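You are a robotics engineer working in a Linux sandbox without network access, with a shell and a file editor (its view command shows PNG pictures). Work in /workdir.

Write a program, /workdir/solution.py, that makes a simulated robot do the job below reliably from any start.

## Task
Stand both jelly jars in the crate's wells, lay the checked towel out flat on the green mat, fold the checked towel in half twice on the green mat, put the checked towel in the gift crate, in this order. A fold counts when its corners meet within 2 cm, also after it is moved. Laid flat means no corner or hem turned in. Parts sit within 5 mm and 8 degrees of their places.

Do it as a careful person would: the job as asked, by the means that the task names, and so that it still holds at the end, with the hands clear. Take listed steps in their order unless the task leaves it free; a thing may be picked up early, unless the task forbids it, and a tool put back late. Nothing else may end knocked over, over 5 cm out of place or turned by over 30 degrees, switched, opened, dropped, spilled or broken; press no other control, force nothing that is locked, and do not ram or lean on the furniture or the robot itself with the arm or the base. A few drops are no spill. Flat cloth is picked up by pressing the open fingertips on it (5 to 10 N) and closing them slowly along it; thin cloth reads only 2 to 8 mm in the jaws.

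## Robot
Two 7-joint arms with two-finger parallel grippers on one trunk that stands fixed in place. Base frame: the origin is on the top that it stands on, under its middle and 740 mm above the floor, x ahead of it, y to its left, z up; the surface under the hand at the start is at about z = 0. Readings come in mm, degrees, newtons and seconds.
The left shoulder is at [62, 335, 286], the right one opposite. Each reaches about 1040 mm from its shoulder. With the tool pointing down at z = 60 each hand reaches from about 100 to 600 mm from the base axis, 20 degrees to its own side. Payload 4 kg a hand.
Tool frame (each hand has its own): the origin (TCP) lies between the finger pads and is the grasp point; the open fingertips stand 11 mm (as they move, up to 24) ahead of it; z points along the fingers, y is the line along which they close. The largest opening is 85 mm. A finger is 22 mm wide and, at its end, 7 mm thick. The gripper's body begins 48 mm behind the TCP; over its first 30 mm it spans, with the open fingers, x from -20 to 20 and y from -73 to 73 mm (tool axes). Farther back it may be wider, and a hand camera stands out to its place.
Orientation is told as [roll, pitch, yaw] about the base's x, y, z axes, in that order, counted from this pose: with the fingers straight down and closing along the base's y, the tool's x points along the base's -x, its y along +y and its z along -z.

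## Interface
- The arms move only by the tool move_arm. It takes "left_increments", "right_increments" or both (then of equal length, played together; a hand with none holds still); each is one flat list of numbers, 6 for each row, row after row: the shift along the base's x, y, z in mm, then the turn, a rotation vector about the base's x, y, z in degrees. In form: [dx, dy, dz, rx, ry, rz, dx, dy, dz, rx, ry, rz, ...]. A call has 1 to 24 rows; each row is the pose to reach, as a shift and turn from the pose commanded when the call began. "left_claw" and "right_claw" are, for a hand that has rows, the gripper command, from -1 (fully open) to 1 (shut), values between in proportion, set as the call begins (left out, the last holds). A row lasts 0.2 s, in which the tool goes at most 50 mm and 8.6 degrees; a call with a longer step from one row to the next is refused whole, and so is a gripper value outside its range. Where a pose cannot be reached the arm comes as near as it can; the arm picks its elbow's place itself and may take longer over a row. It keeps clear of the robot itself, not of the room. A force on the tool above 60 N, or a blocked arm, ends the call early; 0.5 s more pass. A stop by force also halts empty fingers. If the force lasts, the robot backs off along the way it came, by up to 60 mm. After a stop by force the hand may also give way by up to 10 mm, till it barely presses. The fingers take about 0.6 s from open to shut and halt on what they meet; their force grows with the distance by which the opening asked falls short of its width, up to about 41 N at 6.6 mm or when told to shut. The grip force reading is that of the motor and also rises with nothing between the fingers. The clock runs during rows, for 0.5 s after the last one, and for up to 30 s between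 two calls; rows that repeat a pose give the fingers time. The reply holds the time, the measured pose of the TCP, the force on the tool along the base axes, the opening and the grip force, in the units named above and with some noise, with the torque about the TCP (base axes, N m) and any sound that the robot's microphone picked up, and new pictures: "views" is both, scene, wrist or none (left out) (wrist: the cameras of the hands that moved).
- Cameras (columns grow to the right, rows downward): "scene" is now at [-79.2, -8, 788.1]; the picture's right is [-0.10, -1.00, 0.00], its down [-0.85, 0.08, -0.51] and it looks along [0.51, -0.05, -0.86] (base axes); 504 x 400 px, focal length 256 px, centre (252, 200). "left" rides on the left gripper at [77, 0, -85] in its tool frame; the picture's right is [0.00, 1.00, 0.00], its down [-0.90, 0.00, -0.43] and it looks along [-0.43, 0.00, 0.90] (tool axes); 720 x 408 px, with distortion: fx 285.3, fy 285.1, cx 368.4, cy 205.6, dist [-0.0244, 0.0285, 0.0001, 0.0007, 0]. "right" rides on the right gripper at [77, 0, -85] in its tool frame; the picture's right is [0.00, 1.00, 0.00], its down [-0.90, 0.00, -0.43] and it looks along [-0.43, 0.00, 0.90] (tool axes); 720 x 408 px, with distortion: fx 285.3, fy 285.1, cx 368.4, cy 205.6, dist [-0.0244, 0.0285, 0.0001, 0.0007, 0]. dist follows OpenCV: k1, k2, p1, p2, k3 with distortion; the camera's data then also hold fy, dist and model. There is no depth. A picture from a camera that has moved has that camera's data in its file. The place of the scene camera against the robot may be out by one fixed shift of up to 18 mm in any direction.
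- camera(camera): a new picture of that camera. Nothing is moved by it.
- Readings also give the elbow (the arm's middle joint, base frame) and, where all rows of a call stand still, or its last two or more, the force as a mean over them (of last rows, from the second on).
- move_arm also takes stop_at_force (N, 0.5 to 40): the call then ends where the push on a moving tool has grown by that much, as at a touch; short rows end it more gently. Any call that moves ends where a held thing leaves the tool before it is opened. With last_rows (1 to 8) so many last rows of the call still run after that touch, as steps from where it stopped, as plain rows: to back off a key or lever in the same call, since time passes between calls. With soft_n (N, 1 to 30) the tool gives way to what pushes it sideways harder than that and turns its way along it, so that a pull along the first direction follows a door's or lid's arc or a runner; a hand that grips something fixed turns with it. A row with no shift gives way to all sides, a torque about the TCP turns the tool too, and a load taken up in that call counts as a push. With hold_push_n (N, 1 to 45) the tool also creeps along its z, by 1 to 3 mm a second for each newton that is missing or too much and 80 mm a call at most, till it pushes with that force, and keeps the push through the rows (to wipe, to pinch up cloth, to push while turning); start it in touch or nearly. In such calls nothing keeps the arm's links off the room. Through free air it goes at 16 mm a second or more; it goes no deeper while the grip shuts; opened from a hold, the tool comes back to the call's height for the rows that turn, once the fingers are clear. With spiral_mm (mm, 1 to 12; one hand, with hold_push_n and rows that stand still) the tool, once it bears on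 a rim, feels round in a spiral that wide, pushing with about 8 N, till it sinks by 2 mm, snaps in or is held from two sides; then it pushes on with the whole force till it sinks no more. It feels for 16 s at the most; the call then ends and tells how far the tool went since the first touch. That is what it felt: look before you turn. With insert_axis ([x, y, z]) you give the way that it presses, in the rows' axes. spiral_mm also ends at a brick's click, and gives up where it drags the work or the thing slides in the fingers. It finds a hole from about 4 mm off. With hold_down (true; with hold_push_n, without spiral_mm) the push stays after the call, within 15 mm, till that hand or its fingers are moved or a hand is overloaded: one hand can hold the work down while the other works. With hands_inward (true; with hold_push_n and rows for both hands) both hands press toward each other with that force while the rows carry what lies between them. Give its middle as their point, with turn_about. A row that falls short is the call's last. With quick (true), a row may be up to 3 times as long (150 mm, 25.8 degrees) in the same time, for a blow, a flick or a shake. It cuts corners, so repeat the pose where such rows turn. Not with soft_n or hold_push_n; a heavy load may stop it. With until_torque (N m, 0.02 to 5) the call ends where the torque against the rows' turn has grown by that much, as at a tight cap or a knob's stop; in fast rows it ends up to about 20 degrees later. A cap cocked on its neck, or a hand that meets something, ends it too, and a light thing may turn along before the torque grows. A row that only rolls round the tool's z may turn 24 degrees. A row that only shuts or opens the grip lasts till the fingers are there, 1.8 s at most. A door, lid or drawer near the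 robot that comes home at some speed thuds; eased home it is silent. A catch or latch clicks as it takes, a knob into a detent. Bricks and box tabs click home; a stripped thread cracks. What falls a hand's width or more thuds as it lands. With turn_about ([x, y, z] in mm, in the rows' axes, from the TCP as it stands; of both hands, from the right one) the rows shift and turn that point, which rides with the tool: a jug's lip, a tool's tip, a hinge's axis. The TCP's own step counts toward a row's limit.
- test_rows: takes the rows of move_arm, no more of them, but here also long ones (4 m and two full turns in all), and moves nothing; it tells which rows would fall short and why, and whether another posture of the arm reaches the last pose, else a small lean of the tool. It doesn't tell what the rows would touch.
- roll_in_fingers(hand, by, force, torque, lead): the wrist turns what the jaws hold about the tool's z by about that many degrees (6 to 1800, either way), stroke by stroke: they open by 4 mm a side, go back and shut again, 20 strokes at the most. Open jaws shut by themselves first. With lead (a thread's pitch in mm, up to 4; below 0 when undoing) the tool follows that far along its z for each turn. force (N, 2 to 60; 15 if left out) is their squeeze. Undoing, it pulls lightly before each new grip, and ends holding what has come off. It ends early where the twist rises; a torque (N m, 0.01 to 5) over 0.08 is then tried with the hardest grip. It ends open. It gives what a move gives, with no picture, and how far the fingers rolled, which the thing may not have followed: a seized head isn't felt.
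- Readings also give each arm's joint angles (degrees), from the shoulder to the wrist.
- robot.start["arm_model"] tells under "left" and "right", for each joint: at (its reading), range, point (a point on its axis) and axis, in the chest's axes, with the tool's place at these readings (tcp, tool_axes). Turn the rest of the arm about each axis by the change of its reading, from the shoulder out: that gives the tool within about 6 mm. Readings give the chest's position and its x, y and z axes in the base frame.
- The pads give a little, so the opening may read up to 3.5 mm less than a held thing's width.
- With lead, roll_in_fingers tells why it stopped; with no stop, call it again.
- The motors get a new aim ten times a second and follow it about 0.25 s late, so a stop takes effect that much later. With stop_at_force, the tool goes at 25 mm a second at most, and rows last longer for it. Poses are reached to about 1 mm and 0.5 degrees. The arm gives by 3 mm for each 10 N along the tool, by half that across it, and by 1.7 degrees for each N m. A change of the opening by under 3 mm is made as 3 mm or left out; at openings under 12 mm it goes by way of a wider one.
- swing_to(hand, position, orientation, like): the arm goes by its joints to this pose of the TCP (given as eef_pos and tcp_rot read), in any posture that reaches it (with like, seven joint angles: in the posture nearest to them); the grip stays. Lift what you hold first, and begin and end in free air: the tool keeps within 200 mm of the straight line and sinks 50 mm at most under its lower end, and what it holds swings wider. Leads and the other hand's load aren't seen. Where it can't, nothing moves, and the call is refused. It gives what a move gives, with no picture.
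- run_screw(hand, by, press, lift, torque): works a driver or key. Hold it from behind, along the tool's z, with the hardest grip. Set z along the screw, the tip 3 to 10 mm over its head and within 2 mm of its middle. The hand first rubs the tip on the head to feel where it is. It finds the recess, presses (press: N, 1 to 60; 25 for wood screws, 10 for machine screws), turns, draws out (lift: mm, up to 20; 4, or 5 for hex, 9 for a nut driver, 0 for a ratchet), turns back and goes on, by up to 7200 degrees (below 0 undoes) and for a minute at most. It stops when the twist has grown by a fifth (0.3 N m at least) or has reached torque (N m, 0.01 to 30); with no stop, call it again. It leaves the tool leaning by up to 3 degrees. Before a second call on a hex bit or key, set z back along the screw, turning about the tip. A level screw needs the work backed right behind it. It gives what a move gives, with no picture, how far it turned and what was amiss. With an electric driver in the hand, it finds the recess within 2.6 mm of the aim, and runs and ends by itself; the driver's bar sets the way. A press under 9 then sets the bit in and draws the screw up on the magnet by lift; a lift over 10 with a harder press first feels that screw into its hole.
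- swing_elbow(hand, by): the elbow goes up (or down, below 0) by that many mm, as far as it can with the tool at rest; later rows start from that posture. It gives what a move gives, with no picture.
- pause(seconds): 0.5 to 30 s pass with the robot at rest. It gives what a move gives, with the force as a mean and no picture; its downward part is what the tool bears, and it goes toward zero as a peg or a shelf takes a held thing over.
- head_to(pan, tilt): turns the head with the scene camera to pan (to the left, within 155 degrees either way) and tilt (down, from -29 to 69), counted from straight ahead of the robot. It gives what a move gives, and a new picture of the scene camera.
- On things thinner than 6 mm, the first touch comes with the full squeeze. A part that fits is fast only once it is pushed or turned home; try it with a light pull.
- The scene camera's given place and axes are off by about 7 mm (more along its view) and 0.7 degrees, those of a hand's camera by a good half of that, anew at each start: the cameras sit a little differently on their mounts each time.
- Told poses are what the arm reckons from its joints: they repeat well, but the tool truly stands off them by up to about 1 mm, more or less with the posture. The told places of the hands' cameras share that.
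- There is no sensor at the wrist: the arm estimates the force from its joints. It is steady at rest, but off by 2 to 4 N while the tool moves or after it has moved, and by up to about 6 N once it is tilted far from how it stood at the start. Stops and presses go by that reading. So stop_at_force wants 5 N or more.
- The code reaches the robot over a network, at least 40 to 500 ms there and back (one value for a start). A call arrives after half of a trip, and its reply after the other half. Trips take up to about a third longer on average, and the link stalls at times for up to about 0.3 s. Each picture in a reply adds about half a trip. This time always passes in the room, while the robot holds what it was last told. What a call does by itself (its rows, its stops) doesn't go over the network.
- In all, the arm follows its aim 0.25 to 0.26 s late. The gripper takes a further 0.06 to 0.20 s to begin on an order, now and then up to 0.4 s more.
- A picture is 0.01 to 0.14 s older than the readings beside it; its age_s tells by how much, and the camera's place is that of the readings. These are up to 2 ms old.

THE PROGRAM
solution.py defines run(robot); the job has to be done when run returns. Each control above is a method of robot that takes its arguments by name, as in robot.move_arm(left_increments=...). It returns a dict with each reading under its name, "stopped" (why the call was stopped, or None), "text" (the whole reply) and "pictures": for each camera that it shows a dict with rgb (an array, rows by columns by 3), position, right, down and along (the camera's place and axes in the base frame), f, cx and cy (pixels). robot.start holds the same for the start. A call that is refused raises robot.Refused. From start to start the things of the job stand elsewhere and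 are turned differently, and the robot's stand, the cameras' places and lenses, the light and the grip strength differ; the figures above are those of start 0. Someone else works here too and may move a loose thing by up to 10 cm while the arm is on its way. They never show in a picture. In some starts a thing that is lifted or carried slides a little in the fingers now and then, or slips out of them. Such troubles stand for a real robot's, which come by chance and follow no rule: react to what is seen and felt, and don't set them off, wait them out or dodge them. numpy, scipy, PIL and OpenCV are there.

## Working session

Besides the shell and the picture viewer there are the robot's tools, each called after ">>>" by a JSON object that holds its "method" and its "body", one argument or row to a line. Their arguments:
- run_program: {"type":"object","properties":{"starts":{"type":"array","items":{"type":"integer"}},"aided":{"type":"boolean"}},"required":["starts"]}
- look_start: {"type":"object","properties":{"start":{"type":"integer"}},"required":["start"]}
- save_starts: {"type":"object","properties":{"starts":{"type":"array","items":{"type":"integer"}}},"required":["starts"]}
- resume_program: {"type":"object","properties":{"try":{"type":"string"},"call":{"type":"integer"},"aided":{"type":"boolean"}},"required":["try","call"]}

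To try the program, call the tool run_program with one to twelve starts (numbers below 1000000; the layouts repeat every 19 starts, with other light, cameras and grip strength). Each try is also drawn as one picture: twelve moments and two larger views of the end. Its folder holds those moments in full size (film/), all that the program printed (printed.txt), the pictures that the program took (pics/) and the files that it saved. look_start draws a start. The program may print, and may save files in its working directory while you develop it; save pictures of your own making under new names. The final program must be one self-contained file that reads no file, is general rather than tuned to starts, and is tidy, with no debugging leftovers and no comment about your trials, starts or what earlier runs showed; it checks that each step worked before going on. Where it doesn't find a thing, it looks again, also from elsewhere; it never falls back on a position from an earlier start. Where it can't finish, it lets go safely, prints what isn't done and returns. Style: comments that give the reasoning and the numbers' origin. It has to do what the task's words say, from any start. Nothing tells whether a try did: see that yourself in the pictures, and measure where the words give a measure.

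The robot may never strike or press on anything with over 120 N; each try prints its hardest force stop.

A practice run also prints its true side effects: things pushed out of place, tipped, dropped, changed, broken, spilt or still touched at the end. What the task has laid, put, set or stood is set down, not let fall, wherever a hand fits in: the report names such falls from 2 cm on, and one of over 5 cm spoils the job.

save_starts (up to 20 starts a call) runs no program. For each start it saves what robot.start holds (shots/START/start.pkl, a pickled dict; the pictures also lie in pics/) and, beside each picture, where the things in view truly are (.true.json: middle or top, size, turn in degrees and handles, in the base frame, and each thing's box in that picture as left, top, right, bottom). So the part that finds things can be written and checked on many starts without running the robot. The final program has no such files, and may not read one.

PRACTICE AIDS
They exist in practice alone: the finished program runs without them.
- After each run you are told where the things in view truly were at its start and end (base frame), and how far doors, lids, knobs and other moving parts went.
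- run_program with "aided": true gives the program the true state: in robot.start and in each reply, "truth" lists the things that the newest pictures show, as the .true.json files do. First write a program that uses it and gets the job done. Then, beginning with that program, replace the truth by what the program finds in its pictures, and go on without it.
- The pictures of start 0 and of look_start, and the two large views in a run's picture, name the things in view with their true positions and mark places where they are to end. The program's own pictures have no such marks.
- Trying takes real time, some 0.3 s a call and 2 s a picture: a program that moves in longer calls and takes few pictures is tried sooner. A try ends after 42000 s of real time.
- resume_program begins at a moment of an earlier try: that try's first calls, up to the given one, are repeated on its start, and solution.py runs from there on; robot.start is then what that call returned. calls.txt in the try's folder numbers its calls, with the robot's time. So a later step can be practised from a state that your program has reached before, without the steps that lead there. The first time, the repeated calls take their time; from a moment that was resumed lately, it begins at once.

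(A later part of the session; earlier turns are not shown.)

View /tmp/m.png

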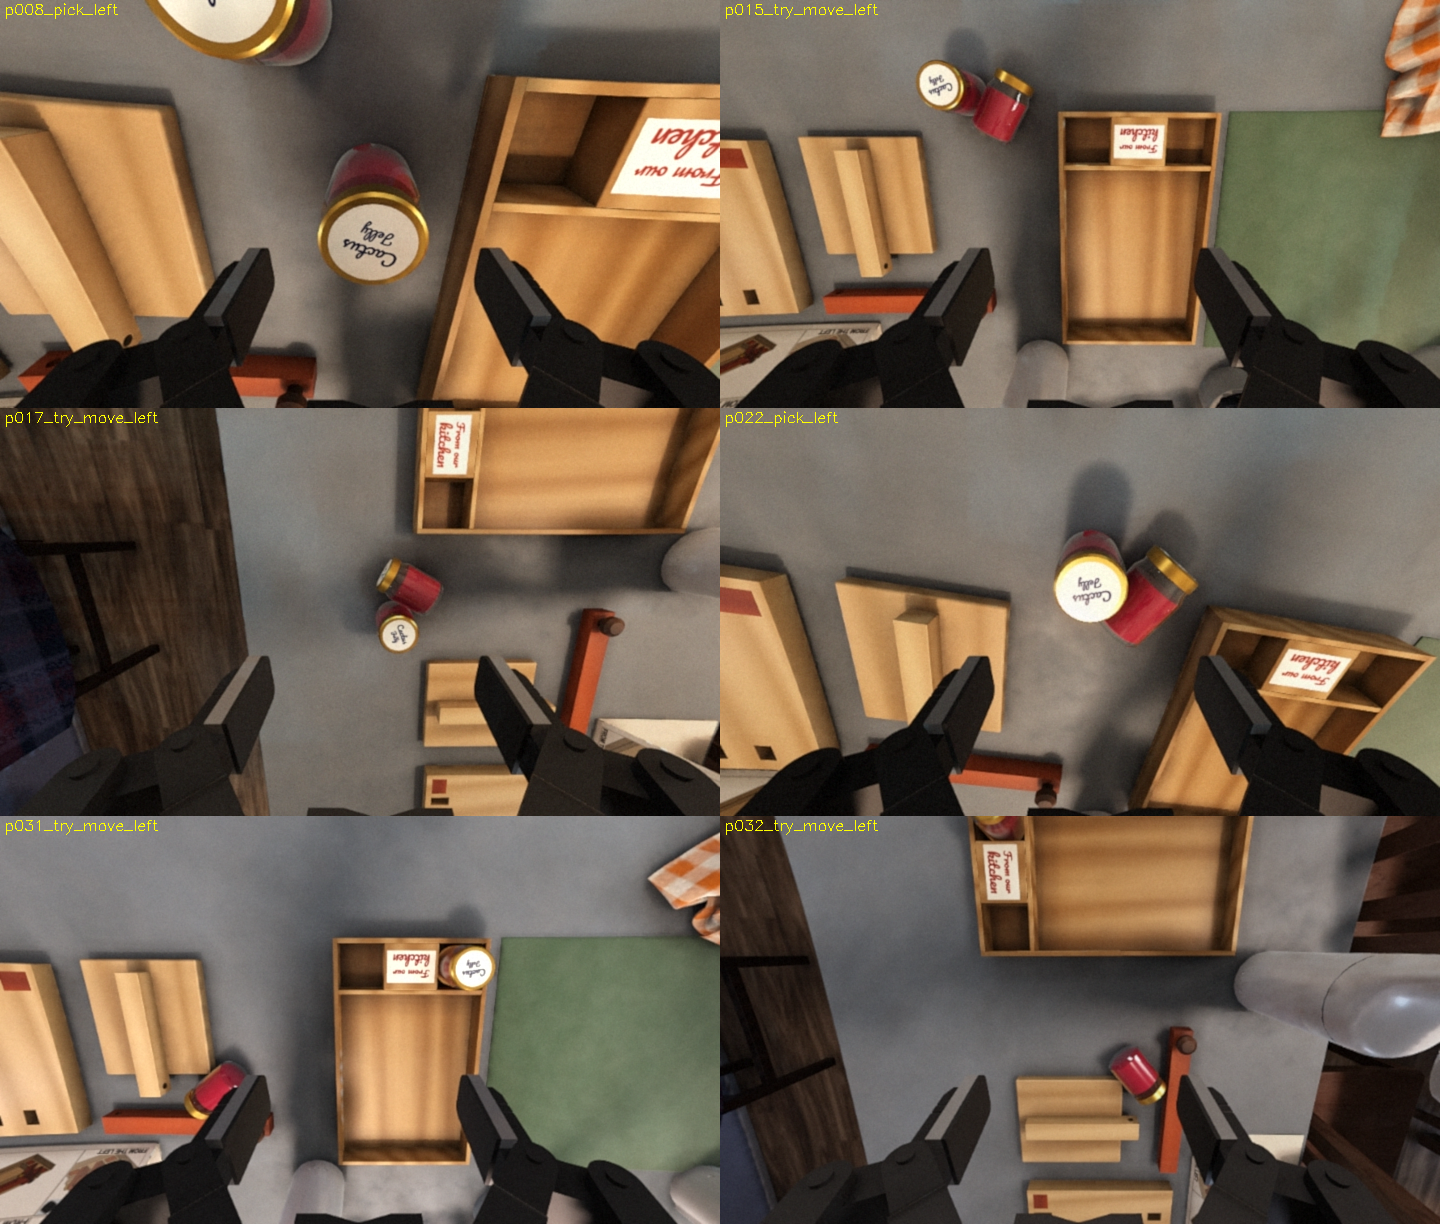

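```bash
cd /workdir; cat src/65_fold.py
```

```text
# ---------------------------------------------------------------- folding and stowing

def carried(poses, middle, turn, z):
    """The hands' poses, moved to a new middle and turned as one rigid pair."""
    start, pivot = middle_of(poses), np.r_[0, 0, turn]
    return {hand: hand_pose(middle + placed(pivot, pose[:2] - start), z, pose[3] + turn, placed(pivot, pose[4:]))
            for hand, pose in poses.items()}


def middle_of(poses):
    return np.mean([pose[:2] for pose in poses.values()], 0)


def joined(*stations):
    """Paths through stations, each of which gives a pose or a path for each hand."""
    return {hand: [pose for station in stations for pose in np.reshape(station[hand], (-1, 6))]
            for hand in stations[0]}


def level_pair(points, z, yaws):
    poses = {hand: level_pose(hand, point, z, yaws[hand]) for hand, point in points.items()}
    if any(pose is None for pose in poses.values()):
        raise Setback("the towel is out of reach")
    return poses


def laying_down(ends, way, drop):
    """Stations that lay cloth, hanging by `drop`, down along `way`. As it lands the hands go
    on almost level by 50 mm, which turns the ends of both layers back and leaves no tuck."""
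    legs = ((drop + 50, drop + 8), (drop + 27, drop - 22), (drop - 15, drop - 47), (22, 20), (0, 0))
    return [{hand: shifted(pose, -back * way, pose[2] + up) for hand, pose in ends.items()} for back, up in legs]


def jaw_pose(xy, z, yaw, lean, opening):
    """The pose of a hand, leaning along the line in which it closes, that has its lower
    fingertip at this place. The fingers swing on links, so they shorten as they open."""
    cos, sin = heading(np.linalg.norm(lean))
    shorter = 12 * (opening / OPEN) ** 2.6
    return hand_pose(xy - (shorter * sin + opening / 2 * cos) * unit(lean),
                     z - shorter * cos + opening / 2 * sin, yaw, lean)


def scoop_pose(xy, z, inward, opening):
    """The right hand, leaning out over the table's edge, with its lower fingertip at this place."""
    return jaw_pose(xy, z, bearing(inward) - 270, -SCOOP_LEAN * inward, opening)


def scooping(rim, along):
    return [scoop_pose(rim - out * along, z, along, SCOOP_OPENING) for out, z in SCOOP]


class Folder:
    """Folds the flat towel to a strip, then to a square, and lays that in the crate."""

    def __init__(self, cloth, towel):
        self.cloth, self.bench, self.arms = cloth, cloth.bench, cloth.arms
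        self.towel = towel
        self.strip = np.array([STRIP[0] - 15, self.bench.edge - OVERHANG + TOWEL_LONG / 2])
        self.first_stripes = [towel.first_stripes(corner) for corner in range(4)]
        self.covered = []

    def check_reach(self, poses, *stations):
        if not self.arms.can_follow(joined(self.arms.over(poses), *stations)):
            raise Setback("the arms cannot follow the fold")

    def follow(self, stations, step):
        self.arms.move(joined(*stations), step=step, views=DEV_VIEWS)
        if not self.cloth.holds(stations[0]):
            raise Setback("the towel slipped from the fingers")

    def release(self, way):
        """Open, with room on the side to which the held cloth falls back, and rise."""
        arms = self.arms
        arms.move({hand: [shifted(arms.pose(hand), 8 * way)] for hand in HANDS}, dict.fromkeys(HANDS, 36), rest=1)
        arms.move({hand: [shifted(arms.pose(hand), z=TRAVEL)] for hand in HANDS}, step=25, views=DEV_VIEWS)

    def look_on_mat(self, middle, size, z):
        frame = middle + (size / 2 + 28) * [(-1, -1), (-1, 1), (1, -1), (1, 1)]
        return self.bench.look_at_towel(placed(self.bench.mat, frame), z)

    def check_strip(self):
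        """The outline shows the outermost of the corners that meet, and the checks show the one on top."""
        size = STRIP_SIZE - (0, OVERHANG)
        strip = self.towel = self.look_on_mat(self.strip, size, 6.0)
        note("towel", strip)
        self.covered = [strip.quad()[FAR_LEFT], strip.top_corner(FAR_LEFT, self.first_stripes[FAR_LEFT])]
        note("apart", dist(*self.covered))
        if max(self.cloth.misfit(strip, size)) > 13 or dist(*self.covered) > 11:
            raise Setback("the first fold is not even")

    def even_out(self, look, size, corner, floor, close, short=0, covered=()):
        """Look at the square, and stroke its top layer till that one's corner is `close` to
        the others: the outermost, and any that were seen before they were `covered`."""
        lower = None
        for height in (*STROKE_HEIGHTS, None):
            square = self.towel = look()
            note("towel", square)
            if square.area == 0 or max(self.cloth.misfit(square, size)) > 24:
                raise Setback("the square is out of shape")
            outer, ways = square.corner_frame(corner)
            # What the top layer lacks goes half into the square's length.
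            short = max(short, 2 * (np.ptp(square.line @ ways[0]) - SQUARE_SIZE[1]))
            top = square.top_corner(corner, self.first_stripes[NEAR_RIGHT], short)
            # A stroke may draw the second layer out too, but the lowest ones stay as first seen.
            lower = lower or [outer + (2, 2) @ ways, *covered]
            off = np.mean(lower, 0) - top
            note("top", top, "outer", outer, "short", short, "off", off)
            if height is None or np.linalg.norm(off) < close:
                break
            self.stroke(top + (30, 45) @ ways, floor + height, off, -ways[0])
            short = (top - outer) @ ways[0] / 2
        corners = np.array([top, outer, *lower])
        note("apart", dist(corners[:, None], corners).max())
        if dist(corners[:, None], corners).max() > V["square"]:
            raise Setback("the square's corners do not meet")

    def stroke(self, spot, z, by, outward):
        """Shut fingertips that only just bear on the square draw its top layer alone along."""
        arms = self.arms
        pose = level_pair({"right": spot}, z, {"right": wrapped(bearing(outward) + 90, -130)})["right"]
        pose = touching(pose, z - MAT.height)
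        arms.move(arms.over({"right": shifted(pose, z=40), "left": self.bench.aside()}), {"right": 0})
        arms.move({"right": [pose]}, step=12, rest=1)
        arms.move({"right": [shifted(pose, by)]}, step=6, views=DEV_VIEWS)
        arms.move({"right": [shifted(pose, by, 60)]}, step=25)

    def fold_lengthwise(self):
        """Lifted by the middles of its short hems, the towel hangs with its halves
        face to face, and it is laid down so with the crease towards the robot."""
        arms, mat, towel = self.arms, self.bench.mat, self.towel
        self.feel_edge()
        near_right, far_right, far_left, near_left = towel.quad()
        points = {"left": towel.halfway(far_left, near_left, 25), "right": towel.halfway(near_right, far_right, 25)}
        points = {hand: point + V["aside1"] * heading(mat[2]) for hand, point in points.items()}
        across = bearing(points["left"] - points["right"])
        poses = level_pair(points, 0, {"left": across, "right": across - 360})
        half = dist(*points.values()) / 2
        drop, back = TOWEL_SHORT / 2 - 25, -heading(mat[2])
        ends, drawn = (level_pair({hand: placed(mat, middle + (19 - TOWEL_SHORT / 4, SIDE[hand] * half)) for hand in HANDS},
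                                  14, {"left": mat[2] + 90, "right": mat[2] - 270}) for middle in (STRIP, self.strip))
        start, *down = laying_down(ends, back, drop)
        up = [{hand: shifted(pose, z=start[hand][2]) for hand, pose in poses.items()}, start]
        self.check_reach(poses, *up, *down, drawn)
        arms.move(arms.over({hand: shifted(pose, z=60) for hand, pose in poses.items()}), dict.fromkeys(HANDS, 51))
        arms.move({hand: [touching(pose, 6)] for hand, pose in poses.items()}, step=35)
        arms.press(HANDS, PRESS + 1)
        arms.move(dict.fromkeys(HANDS, []), dict.fromkeys(HANDS, 0), rest=4, hold_push_n=PRESS + 1)
        self.follow([{hand: shifted(arms.pose(hand), z=28) for hand in HANDS}], 15)
        self.follow(up, 30)
        self.follow(down, 24)
        arms.move(dict.fromkeys(HANDS, []), rest=3)
        self.follow([drawn], 10)
        self.release(back)
        self.check_strip()

    def feel_edge(self):
        """Touch the table's side with the fingertip that is later to rise close by it."""
        arms, bench = self.arms, self.bench
        inward = heading(bench.mat[2] + 90)
        rim = placed(bench.mat, (self.strip[0], bench.edge))
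        above, outside, touch, inside = (scoop_pose(rim - out * inward, z, inward, SCOOP_OPENING)
                                         for out, z in ((25, 20), (10, -7), (0, -7), (-12, -7)))
        arms.move(arms.over({"right": above}), {"right": SCOOP_OPENING})
        arms.move({"right": [outside]}, step=15)
        if arms.move({"right": [inside]}, step=2, stop_at_force=6):
            raise Setback("the table's edge is not where it was seen")
        arms.move({"right": []}, rest=1)
        note("felt edge", bench.edge, (arms.pose("right") - touch)[:2] @ inward)
        bench.edge += (arms.pose("right") - touch)[:2] @ inward
        arms.move({"right": [outside, above]})
        self.strip[1] = bench.edge - OVERHANG + TOWEL_LONG / 2

    def rim_beyond(self, point, along):
        """Where a line across the mat meets the table's edge."""
        mat = self.bench.mat
        return crossing((point, along), (placed(mat, (0, self.bench.edge)), heading(mat[2])))

    def scoop(self, rim, along):
        """Bring one finger up under the cloth that stands out over the table's edge, and shut the other on it."""
        arms = self.arms
        way = scooping(rim, along)
        arms.move(arms.over({"right": way[0]}), {"right": SCOOP_OPENING})
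        arms.move({"right": way[1:3]}, step=12, rest=1, views=DEV_VIEWS)
        arms.move({"right": way[3:]}, step=6, rest=1, views=DEV_VIEWS)
        out, z = SCOOP[-1]
        # The fingers act sooner than the arm, so only small steps keep the lower one in its place.
        for opening in np.linspace(SCOOP_OPENING, 0, 6)[1:]:
            arms.move({"right": [scoop_pose(rim - out * along, z, along, opening)]}, {"right": opening},
                      rest=1 + 2 * (opening == 0), views=DEV_VIEWS if opening == 0 else None)
        note("scooped", arms.width("right"))

    def overhang(self, rim, along):
        """The drooping end of the strip does not show its length, but the checks on the table do."""
        back = left_of(along)
        _, depths = self.towel.stripes(rim - 56 * back, np.array([along, back]))
        return (self.first_stripes[NEAR_RIGHT][0] - depths[0] - 8) % PERIOD + 8

    def fold_across(self):
        """The right hand takes the overhanging end by its faces and turns that half over like a page."""
        arms = self.arms
        near_right, far_right, far_left, near_left = self.towel.quad()
        end = (far_left + near_left) / 2
        along = unit(end - (near_right + far_right) / 2)
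        rim = self.rim_beyond(end, along)
        overhang = self.overhang(rim, along)
        note("overhang", overhang, TOWEL_LONG - dist(rim, end), "rim", rim, "end", end)
        scoop = scooping(rim, along)
        start, bite = rim - SCOOP[-1][0] * along, overhang - SCOOP[-1][0]
        end = end - (bite + V["end by"]) * along - V["end out"] * left_of(along)
        middle, half, yaw = (start + end) / 2, (end - start) / 2, scoop[0][3]
        page = [hand_pose(middle + part * half, 15 + up * np.linalg.norm(half), yaw, lean * along)
                for part, up, lean in PAGE_TURN]
        arms.move(arms.over({"left": self.bench.aside()}))
        self.check_reach({"right": scoop[0]}, {"right": scoop + page})
        self.scoop(rim, along)
        self.follow([{"right": page[:4]}], 25)
        self.follow([{"right": page[4:]}], 20)
        last = page[-1]
        arms.move({"right": [jaw_pose(last[:2], last[2], yaw, last[4:], 24)]}, {"right": 24}, rest=2)
        away = jaw_pose(last[:2] + (bite + 12) * along, last[2], yaw, last[4:], 24)
        arms.move({"right": [away]}, step=10, views=DEV_VIEWS)
        arms.move({"right": [shifted(away, z=TRAVEL)]})
        self.even_out(lambda: self.look_on_mat(self.strip + (0, TOWEL_LONG / 4), SQUARE_SIZE, 10.0),
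                      SQUARE_SIZE, FAR_LEFT, MAT.height, 10, covered=self.covered)

    def nip(self, pose, inward):
        """Shut the fingers round the square's last crease. A pinch from above takes the top layer
        alone; a finger that comes along the mat from outside pushes up all four. The inner
        finger stays where it is, and the hand tilts to keep the outer one lower by the cloth's 4 mm."""
        arms = self.arms

        def astride(opening, z):
            tilt = min(np.degrees(4 / (opening + 7)), 8)
            return hand_pose(pose[:2] - opening / 2 * inward, z, pose[3], pose[4:] - tilt * inward)

        wide = NIP + 6
        arms.move(arms.over({"right": astride(wide, 70)}), {"right": wide})
        arms.move({"right": [touching(astride(wide, 0), 8)]}, step=35)
        arms.press(["right"], PRESS - 1)
        for opening, rest in ((wide / 2, 1), (0, 3)):
            arms.move({"right": [astride(opening, arms.pose("right")[2])]}, {"right": opening},
                      rest=rest, hold_push_n=PRESS - 1, views=DEV_VIEWS if opening == 0 else None)
        note("nipped", arms.width("right"))

    def draw_to_edge(self):
        """Draw the square by its last crease until that stands out over the table's edge.
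        The nip lets the lower layers lag by up to 30 mm, so the left camera watches their end."""
        bench, arms, square = self.bench, self.arms, self.towel
        near, far, *hem = square.quad()
        inward, along = left_of(unit(far - near)), heading(bench.mat[2] + 90)
        apex = square.inside_edge((near + far) / 2, inward, 0)
        length = dist(apex, square.inside_edge(np.mean(hem, 0), -inward, 0))
        rim = self.rim_beyond(apex, along)
        pose = level_pair({"right": apex + NIP * inward}, 0, {"right": bearing(inward) - 270})["right"]
        end = hand_pose(rim + (NIP - SQUARE_OVERHANG) * along, 12, bearing(along) - 270)
        wanted = rim + (length - SQUARE_OVERHANG) * along
        self.check_reach({"right": pose}, {"right": [end]})
        self.nip(pose, inward)
        self.follow([{"right": [shifted(arms.pose("right"), z=12), end]}], 16)
        arms.move(arms.over({"left": camera_pose(wanted + 80 * along, 300, bearing(along), 35)}),
                  {"left": OPEN}, rest=1, views="wrist")
        seen = bench.towel_in(bench.view("left"), wanted, 8.0)
        if seen.area == 0:
            raise Setback("the square has not come along")
        lag = (seen.inside_edge(wanted, -along, 0) - wanted) @ along
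        note("lag", lag, "length", length)
        end = shifted(end, -lag * along)
        self.follow([{"right": [end]}], 10)
        arms.move({"right": [shifted(end, -14 * along)]}, {"right": 36}, rest=2, views=DEV_VIEWS)
        arms.move(arms.over({"left": bench.parked("left"), "right": shifted(arms.pose("right"), z=TRAVEL)}))
        size = SQUARE_SIZE - (0, SQUARE_OVERHANG)
        middle = local_to(bench.mat, wanted - SQUARE_SIZE[1] / 2 * along)
        self.even_out(lambda: self.look_on_mat(middle, SQUARE_SIZE, 10.0), size, FAR_LEFT, MAT.height, 6, lag + 8)

    def stow(self):
        """The square is lifted by its last crease, in which all layers lie nested, and laid along the bay."""
        bench, arms = self.bench, self.arms
        along = heading(bench.mat[2] + 90)
        rim = self.rim_beyond(self.towel.quad()[[NEAR_RIGHT, FAR_RIGHT]].mean(0), along)
        bench.look_at_crate()
        bench.park()
        arms.move(arms.over({"left": bench.aside()}))
        ahead = heading(bench.crate[2])
        scoop = scooping(rim, along)
        up = [hand_pose(rim + on * along, z, scoop[0][3], lean * along) for on, z, lean in PEEL]
        down = [hand_pose(placed(bench.crate, (x, 0)), z, bench.crate[2] - 90, lean * ahead) for x, z, lean in INTO_BAY]
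        self.check_reach({"right": scoop[0]}, {"right": scoop + up + down})
        self.scoop(rim, along)
        self.follow([{"right": up}], 20)
        self.follow([{"right": down[:3]}], 22)
        self.follow([{"right": down[3:7]}], 16)
        self.follow([{"right": down[7:]}], 12)
        arms.move({"right": [shifted(arms.pose("right"), 8 * ahead)]}, {"right": 30}, rest=2)
        arms.move({"right": [shifted(arms.pose("right"), z=TRAVEL)]}, step=25, views=DEV_VIEWS)
        self.even_out(bench.look_in_bay, SQUARE_SIZE[::-1] - (8, 2), NEAR_LEFT, CRATE_FLOOR, 8)


STRIP_SIZE = np.array([TOWEL_SHORT / 2 - 3, TOWEL_LONG + 3])
SQUARE_SIZE = np.array([TOWEL_SHORT / 2, TOWEL_LONG / 2 + 3])
SQUARE_OVERHANG = 31.0
STROKE_HEIGHTS = (5.9, 5.3, 4.7)
STRIP = np.array([110.0, -37])
NIP = 29.0
OVERHANG = 26.0
SCOOP_OPENING, SCOOP_LEAN = 66.0, 52.0
SCOOP = ((46, 10), (40, -26), (2.5, -36), (2.5, 4))
PAGE_TURN = ((-0.93, 0.24, -42), (-0.58, 0.63, -24), (0, 0.78, 0), (0.45, 0.68, 16), (0.72, 0.5, 26),
             (0.92, 0.24, 34), (0.98, 0.09, 38), (1, 0, 38))
PEEL = ((4, 40, -42), (50, 125, -20), (130, 195, 0), (160, 280, 0))
INTO_BAY = ((-150, 280, 20), (-205, 255, 25), (-205, 214, 25), (-130, 200, 28), (-75, 165, 30), (-40, 115, 30),
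            (-12, 70, 30), (30, 50, 30), (41, 22, 15))
```

```bash
cd /workdir; cat src/60_cloth.py
```

```text
# ---------------------------------------------------------------- handling the towel

class Grip:
    """A pinch: the fingers come down `opening` apart round `centre`, in line with
    `inward`. The outer finger does the travelling, so that the rest of the towel
    stays as it lies, and the pinch ends where the inner finger came down."""

    def __init__(self, centre, inward, opening, slide=None):
        self.centre, self.inward, self.opening = centre, unit(inward), opening
        self.slide = opening / 2 if slide is None else slide
        self.point = centre + self.inward * self.slide

    def yaws(self, hand, turn=0):
        """The yaws that close along this grip and leave the wrist room to turn."""
        yaws = wrapped(bearing(self.inward) + np.array([-90, 90]), 130 * SIDE[hand])
        return [yaw for yaw in yaws
                if all(-12 <= angle * SIDE[hand] <= 285 for angle in (yaw, yaw + turn))]


def corner_grip(corner, along, across, kind):
    a, c, angle, opening, slide = kind
    along, across = unit(along), unit(across)
    x, y = heading(angle)
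    return Grip(corner + a * along + c * across, x * along + y * across, opening, slide)


def tip_grip(tip, other):
    if tip.quality < 0.3:
        return Grip(tip.point + 34 * tip.inward, tip.inward, 48, 0)
    along, across = sorted(tip.hems, key=lambda hem: -hem @ (other.point - tip.point))
    return corner_grip(tip.point + max(tip.gap - 5, 0) * tip.inward, along, across, V["grip"])


def touching(pose, by=0.0):
    """The pose with the fingers' lower edge `by` mm over the mat."""
    return shifted(pose, z=MAT.height + by + 11 * np.sin(np.radians(np.hypot(*pose[4:]))))


def near_hem(mat):
    """Where the near hem is to lie along the mat: far enough out for the right hand
    to work beside its own arm's foot, near enough for the far hem to be on the mat."""
    return max(-125.0, 118 - mat[0])


class Lay:
    """The plan for lifting the towel by two tips and laying it out.

    It is laid further out than its place on the mat, where both hands can get
    at any part of it, and from where it can be slid home."""

    def __init__(self, bench, towel, tips):
        self.mat = bench.mat
        left, right = tips["left"], tips["right"]
        self.grips = {"left": tip_grip(left, right), "right": tip_grip(right, left)}
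        chord = self.grips["right"].point - self.grips["left"].point
        self.span = np.linalg.norm(chord)
        self.turn = wrapped(self.mat[2] - 90 - bearing(chord))
        self.inset = np.mean([abs((self.grips[h].point - tips[h].point) @ left_of(unit(chord)))
                              for h in HANDS])
        length = dist(left.point, right.point)
        corners = [p.quality > 0.3 and p.hem_towards(q) is not None for p, q in ((left, right), (right, left))]
        self.drop = TOWEL_SHORT if length > TOWEL_SHORT + 35 else TOWEL_LONG
        side = TOWEL_LONG + TOWEL_SHORT - self.drop
        whole = all(corners) and length > TOWEL_SHORT - 35
        self.widest = min(self.span + side - length + 20 if whole else TOWEL_LONG, TOWEL_LONG)
        self.leftmost = 200 if corners[0] else 165
        # Laid with the body trailing on the side where it lay, the held hem ends
        # the same way up as it was pinched, and unfolds when the fingers open.
        middle = (left.point + right.point) / 2
        ahead = (towel.plan.xy[towel.mask].mean(0) - middle) @ left_of(chord) > 0
        hemmed = any(corners) or towel.hem_between(left.point, right.point) > 0.4 * length
        self.way = -1 if ahead and hemmed else 1
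        self.finishing = whole and self.drop == TOWEL_SHORT and self.way > 0

    def options(self):
        """Pairs of pinch poses, the least awkward first."""
        options = []
        if abs(self.turn) > 115:  # the arms would have to cross
            return options
        for yaws in itertools.product(*(self.grips[hand].yaws(hand, self.turn) for hand in HANDS)):
            poses = {hand: level_pose(hand, self.grips[hand].centre, 0, yaw)
                     for hand, yaw in zip(HANDS, yaws)}
            self.yaws = {hand: yaw + self.turn for hand, yaw in zip(HANDS, yaws)}
            ends = self.ends(self.span + 20)
            every = [*poses.values(), *ends.values()]
            if any(pose is None for pose in every):
                continue
            if min(map(gap_between, (poses, self.pinched(poses), self.held(0, 0, self.span)))) > 10:
                cost = sum(np.hypot(*pose[4:]) + 0.1 * abs(abs(pose[3]) - 120) for pose in every)
                options.append((cost + 0.5 * abs(self.turn), poses))
        return options

    def pinched(self, poses):
        return {hand: shifted(pose, self.grips[hand].point - pose[:2]) for hand, pose in poses.items()}

    def held(self, x, z, span, middle=None):
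        """The hands' poses with the towel held across the mat, x from its middle."""
        if middle is None:
            middle = FOLD_MIDDLE if self.drop == TOWEL_SHORT else max(self.leftmost - span / 2, FOLD_MIDDLE)
        return {hand: hand_pose(placed(self.mat, (x, middle + SIDE[hand] * span / 2)), z, self.yaws[hand])
                for hand in HANDS}

    def near(self):
        """Where along the mat the near edge is to come to lie."""
        return (300 if self.drop == TOWEL_SHORT else 255) - self.mat[0]

    def stations(self):
        """Where along the mat the hands set out and where they end. They go further
        than the towel is long, so that its lower end is dragged straight."""
        if self.way < 0:
            return min(self.near() + self.drop + 100, 690 - self.mat[0]), self.near() + self.inset
        return 175 - self.mat[0], self.near() + self.drop - self.inset

    def hanging(self):
        return self.drop - self.inset + 35

    def lifting(self, poses):
        """Up, then over to the start, turning as one rigid pair."""
        goal = self.held(self.stations()[0], self.hanging(), self.span, FOLD_MIDDLE)
        start, end = (np.mean([pair[hand][:2] for hand in HANDS], 0) for pair in (poses, goal))
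        paths = {}
        for hand, pose in poses.items():
            paths[hand] = [shifted(pose, z=60)]
            for part in (0.25, 0.5, 0.75, 1):
                pivot = np.r_[start + part * (end - start), part * self.turn]
                paths[hand].append(hand_pose(
                    placed(pivot, pose[:2] - start), 60 + np.sin(part * np.pi / 2) * (goal[hand][2] - 60),
                    pose[3] + part * self.turn, pose[4:] * (1 - part)))
        return paths

    def ends(self, span):
        return {hand: level_pose(hand, pose[:2], 0, pose[3])
                for hand, pose in self.held(self.stations()[1], 0, span).items()}

    def laying(self, span):
        """A shallow first leg sweeps the bottom hem back as it lands, then 45 degrees
        down lay the cloth without slack."""
        start, end = self.stations()
        paths = {}
        for hand, last in self.ends(span).items():
            if last is None:
                last = leaned_into_reach(hand, self.held(end, 0, span)[hand])
            legs = ((start, self.hanging()), (start + 0.3 * (end - start), self.hanging() - 75),
                    (end - self.way * 25, 32))
            paths[hand] = [self.held(x, z, span)[hand] for x, z in legs]
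            paths[hand][-1][4:] = last[4:]
            paths[hand] += [shifted(touching(last, 20), self.way * 6 * heading(self.mat[2])),
                            touching(last, 5)]
        return paths


class Cloth:
    """Spreads, folds and stows the towel."""

    def __init__(self, bench):
        self.bench, self.arms = bench, bench.arms
        self.tried = []

    def holds(self, hands):
        return all(self.arms.width(hand) > 1 for hand in hands)

    def pinch(self, grips, poses):
        """Press the open fingertips on the cloth, close them, and lift a little."""
        arms = self.arms
        arms.move(arms.over({hand: shifted(pose, z=70) for hand, pose in poses.items()}),
                  {hand: grip.opening for hand, grip in grips.items()})
        missing = list(grips)
        for deeper in (0, 7):
            arms.move({hand: [shifted(touching(poses[hand], 5), deeper * grips[hand].inward)]
                       for hand in missing}, {hand: grips[hand].opening for hand in missing}, step=35)
            arms.press(missing, PRESS)
            arms.move({hand: [shifted(arms.pose(hand), grips[hand].slide * grips[hand].inward)]
                       for hand in missing}, step=10, hold_push_n=PRESS)
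            arms.move(dict.fromkeys(missing, []), dict.fromkeys(missing, 0), rest=3, hold_push_n=PRESS)
            for _ in missing:
                # The call ends early if the cloth slips from one of the hands.
                if arms.try_move({hand: [shifted(arms.pose(hand), z=28)] for hand in missing}, step=15):
                    break
            missing = [hand for hand in grips if not self.holds([hand])]
            if not missing:
                return
        raise Setback("the fingers shut on nothing")

    def smooth_out(self, grips, turn):
        """Undo a pinch the way it was made: press down and open along the cloth."""
        arms = self.arms
        arms.move(dict.fromkeys(grips, []), rest=3, hold_push_n=PRESS - 2)
        arms.move({hand: [shifted(arms.pose(hand), placed(np.array([0, 0, turn]), -grip.slide * grip.inward))]
                   for hand, grip in grips.items()},
                  {hand: grip.opening + 6 for hand, grip in grips.items()}, step=10, rest=2,
                  hold_push_n=PRESS - 2)
        arms.move({hand: [shifted(arms.pose(hand), z=60)] for hand in grips}, step=30, views=DEV_VIEWS)

    def choose_lay(self, towel, anew):
        """The most promising lay that the arms can follow, and the poses for its pinches. A
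        lay leaves the held side across the mat, so to begin `anew` is to take a side along it."""
        options = []
        pairs = [(score, a, b) for score, a, b in ranked_pairs(towel) if not any(
            dist(np.sort([a.point, b.point], 0), failed).max() < 25 for failed in self.tried)]
        if anew:
            pairs = [(score, a, b) for score, a, b in pairs
                     if abs(unit(b.point - a.point) @ heading(self.bench.mat[2])) > 0.8] or pairs
        for score, a, b in pairs[:16]:
            for pair in ((a, b), (b, a)):
                lay = Lay(self.bench, towel, dict(zip(HANDS, pair)))
                options += [(0.6 * cost - score - 300 * lay.finishing, lay, poses, pair) for cost, poses in lay.options()
                            if all(map(self.bench.clear_of_crate, poses.values()))]
        for cost, lay, poses, (a, b) in sorted(options, key=lambda option: option[0])[:30]:
            lay.yaws = {hand: pose[3] + lay.turn for hand, pose in poses.items()}
            ok = self.arms.can_follow(joined(self.arms.over(poses), lay.lifting(lay.pinched(poses)), lay.laying(lay.span + 20)))
            note("option", round(-cost), a.point.round(), round(a.quality, 1), b.point.round(), round(b.quality, 1), "turn", round(lay.turn), "way", str(lay.way) + "F" * int(lay.finishing),
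                 "drop", lay.drop, "yaws", [round(p[3]) for p in poses.values()], ok)
            if ok:
                self.tried.append(np.sort([a.point, b.point], 0))
                return lay, poses
        return None, None

    def lay_out(self, towel, anew):
        """Lift the towel by the best two tips, pull it taut and lay it out. Returns
        points round the place where it should now lie."""
        arms = self.arms
        lay, poses = self.choose_lay(towel, anew)
        if lay is None:
            return self.drag_to_mat(towel)
        self.pinch(lay.grips, poses)
        now = {hand: arms.pose(hand) for hand in HANDS}
        lay.span = dist(now["left"][:2], now["right"][:2])
        arms.move(lay.lifting(now))
        apart = unit(arms.pose("left")[:2] - arms.pose("right")[:2]) * max(lay.widest - lay.span, 4) / 2
        arms.move({hand: [shifted(arms.pose(hand), SIDE[hand] * apart)] for hand in HANDS},
                  step=5, stop_at_force=TAUT, views=DEV_SCENE)
        if not self.holds(HANDS):
            raise Setback("the towel slipped from the fingers")
        span = max(dist(arms.pose("left")[:2], arms.pose("right")[:2]) - 5, lay.span)
        note("span", lay.span, span, lay.widest)
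        if span > TOWEL_SHORT + 20:
            lay.drop = min(lay.drop, TOWEL_SHORT)
        arms.move(lay.laying(span), step=35)
        self.smooth_out(lay.grips, lay.turn)
        self.tried.clear()
        sides = (-250, 260) if span > 300 else (-100 - span / 2, 260)
        return placed(lay.mat, [(lay.near() + x, y) for x in (-35, lay.drop + 20) for y in sides])

    def drag_to_mat(self, towel):
        """Where two hands cannot get at the towel, one draws it out over the mat."""
        arms, bench = self.arms, self.bench
        middle = towel.line.mean(0)
        for tip in sorted(towel.tips(), key=lambda tip: -dist(tip.point, middle) - 300 * tip.quality):
            grip = Grip(tip.point + 34 * tip.inward, tip.inward, 48, 0)
            if any(dist(tip.point, failed).max() < 25 for failed in self.tried):
                continue
            for hand in HANDS[::-1]:
                for yaw in grip.yaws(hand):
                    pose = level_pose(hand, grip.centre, 0, yaw)
                    if pose is None or not bench.clear_of_crate(pose):
                        continue
                    if arms.can_follow(joined(arms.over({hand: pose}), self.trailing(hand, pose))):
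                        self.tried.append(np.array([tip.point] * 2))
                        self.pinch({hand: grip}, {hand: pose})
                        return self.trail(hand)
        self.tried.clear()
        raise Setback("no part of the towel is in reach")

    def trailing(self, hand, pose):
        """The way of one hand that lays the towel down in a line along the middle of the mat."""
        y = self.bench.mat[1] + 60
        return {hand: [shifted(pose, z=max(pose[2], 300)), hand_pose((260, y), 420, pose[3]),
                       hand_pose((640, y), 30, pose[3])]}

    def trail(self, hand):
        arms = self.arms
        other, = set(HANDS) - {hand}
        arms.move(arms.over({other: self.bench.parked(other)}))
        arms.move(self.trailing(hand, arms.pose(hand)), step=35)
        arms.move({hand: []}, {hand: 45}, rest=2)
        return [(x, self.bench.mat[1] + y) for x in (200, 680) for y in (-120, 240)]

    def clear_bay(self):
        """Take the towel back out of the crate, if that is where it lies."""
        arms, bench = self.arms, self.bench
        if bench.look_in_bay().area == 0:
            bench.park()
            return None
        grip = Grip(placed(bench.crate, BAY_MIDDLE), heading(bench.crate[2]), 48, 0)
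        self.pinch({"right": grip}, level_pair({"right": grip.centre}, 0, {"right": bench.crate[2] - 90}))
        arms.move({"right": [shifted(arms.pose("right"), z=TOWEL_LONG)]}, step=35)
        arms.move({"right": [hand_pose((420, bench.mat[1] + 60), TOWEL_LONG, -90)]}, step=35)
        return self.trail("right")

    def can_slide(self, towel):
        """Whether the towel is all but flat, with a good long hem facing the robot and room to go."""
        right, _, _, left = local_to(self.bench.mat, towel.quad())
        good = [tip for tip in towel.tips() if tip.quality > 0.7]
        return (towel.area > 0.86 * TOWEL_LONG * TOWEL_SHORT and abs(dist(left, right) - TOWEL_LONG) < 20
                and abs(bearing(left - right) - 90) < 15 and abs(left[1] + right[1]) / 2 < 70
                and near_hem(self.bench.mat) + 60 < min(left[0], right[0]) and max(left[0], right[0]) < 130
                and all(any(dist(tip.point, corner) < 15 for tip in good) for corner in towel.quad()[[0, 3]]))

    def slide_home(self, towel):
        """A pinch leaves the hem that it held tucked under. Fingertips pressed on the opposite hem
        slide the towel to its place, which rolls the tuck out, and they leave no mark themselves."""
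        arms, mat = self.arms, self.bench.mat
        right, _, _, left = towel.quad()
        start = np.r_[(left + right) / 2, bearing(left - right) - 90]
        goal = np.r_[placed(mat, (near_hem(mat), FOLD_MIDDLE)), mat[2]]
        spots = {hand: (30, SIDE[hand] * (dist(left, right) / 2 - 38)) for hand in HANDS}
        ends = level_pair({hand: placed(goal, (30, SIDE[hand] * (TOWEL_LONG / 2 - 33))) for hand in HANDS}, 0,
                          {hand: 40 * SIDE[hand] for hand in HANDS})
        poses = {hand: hand_pose(placed(start, spots[hand]), 0, end[3], end[4:]) for hand, end in ends.items()}
        arms.move(arms.over({hand: shifted(pose, z=70) for hand, pose in poses.items()}), dict.fromkeys(HANDS, 20))
        arms.move({hand: [touching(pose, 5)] for hand, pose in poses.items()}, step=35)
        # What a hand reads before it touches is missing from its press. It gives 0.3 mm a newton.
        deeper = {hand: 0.5 + 0.3 * np.clip(arms.force(hand), 0, 5) for hand in HANDS}
        arms.press(HANDS, PRESS + 1)
        # The hands part a little, first of all: a slack hem catches on the mat and rolls under.
        taut = {hand: shifted(poses[hand], placed(start, (30, SIDE[hand] * (TOWEL_LONG / 2 - 36))) - poses[hand][:2])
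                for hand in HANDS}
        arms.move({hand: [shifted(pose, z=arms.pose(hand)[2] - deeper[hand]) for pose in (taut[hand], end)]
                   for hand, end in ends.items()}, step=10, views=DEV_VIEWS)
        arms.move({hand: [shifted(arms.pose(hand), z=60)] for hand in HANDS}, step=30)
        return placed(goal, [(x, y) for x in (-30, TOWEL_SHORT + 25) for y in (-250, 250)])

    def misfit(self, towel, size):
        """How far the outline is from a rectangle of this size that lies along the
        mat's sides: the worst error of a side, and the most that a corner lacks."""
        corners = towel.quad()
        sides = dist(corners, np.roll(corners, -1, 0))
        lacking = [dist(towel.line, corner).min() for corner in corners]
        note("quad", corners.round().tolist(), "sides", sides, "lacking", np.array(lacking),
             "area", round(towel.area / size[0] / size[1], 3))
        return np.abs(sides - np.tile(size, 2)).max(), max(lacking)

    def lies_flat(self, towel):
        sides, corner = self.misfit(towel, (TOWEL_SHORT, TOWEL_LONG))
        on_mat = (np.abs(local_to(self.bench.mat, towel.quad())) < MAT.size / 2 + 2).all()
        if sides > 12 or corner > 12.5 or not on_mat or towel.hemmed() < 0.95:
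            return False
        # A ripple takes the checks along with the corner; a turned-in corner falls short of them.
        gaps = [dist(towel.line, towel.top_corner(k, towel.first_stripes(k))).min() for k in range(4)]
        note("gaps", np.array(gaps))
        return max(gaps) < 11.5

    def spread(self, expected):
        """Lay the towel out until it is flat on the mat. A fold that runs straight down
        from the hands can survive any number of lays, so without progress another side is taken."""
        best, idle = 0, 0
        for _ in range(V["lays"]):
            towel = self.bench.look_at_towel(expected)
            note("towel", towel)
            if self.lies_flat(towel):
                return towel
            best, idle = (towel.area, 0) if towel.area > 1.03 * best else (best, idle + 1)
            try:
                if self.can_slide(towel):
                    expected = self.slide_home(towel)
                else:
                    anew = idle >= 3
                    if anew: note("anew")
                    best = 0 if anew else best
                    expected = self.lay_out(towel, anew)
            except Setback as setback:
                print("Trying the towel again:", setback)
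                expected, best = self.let_go() or towel.line, 0
        raise Setback("the towel does not lie flat")

    def let_go(self):
        """Lay down whatever cloth is held, away from the table's edges, open, and rise."""
        arms, expected = self.arms, None
        poses = {hand: arms.pose(hand) for hand in HANDS if 1 < arms.width(hand) < 15}
        try:
            if len(poses) == 1 and min(pose[2] for pose in poses.values()) > 60:
                expected = self.trail(*poses)
            elif poses and min(pose[2] for pose in poses.values()) > 60:
                arms.move(joined(carried(poses, np.array([520, self.bench.mat[1] + FOLD_MIDDLE]), 0, 30)), step=35)
        except (Setback, arms.robot.Refused) as setback:
            print("Letting go here:", setback)
        if poses:
            arms.try_move(dict.fromkeys(poses, []), dict.fromkeys(poses, 45), rest=2)
        arms.try_move({hand: [shifted(arms.pose(hand), z=max(arms.pose(hand)[2], TRAVEL))] for hand in HANDS})
        self.bench.park()
        return expected
```

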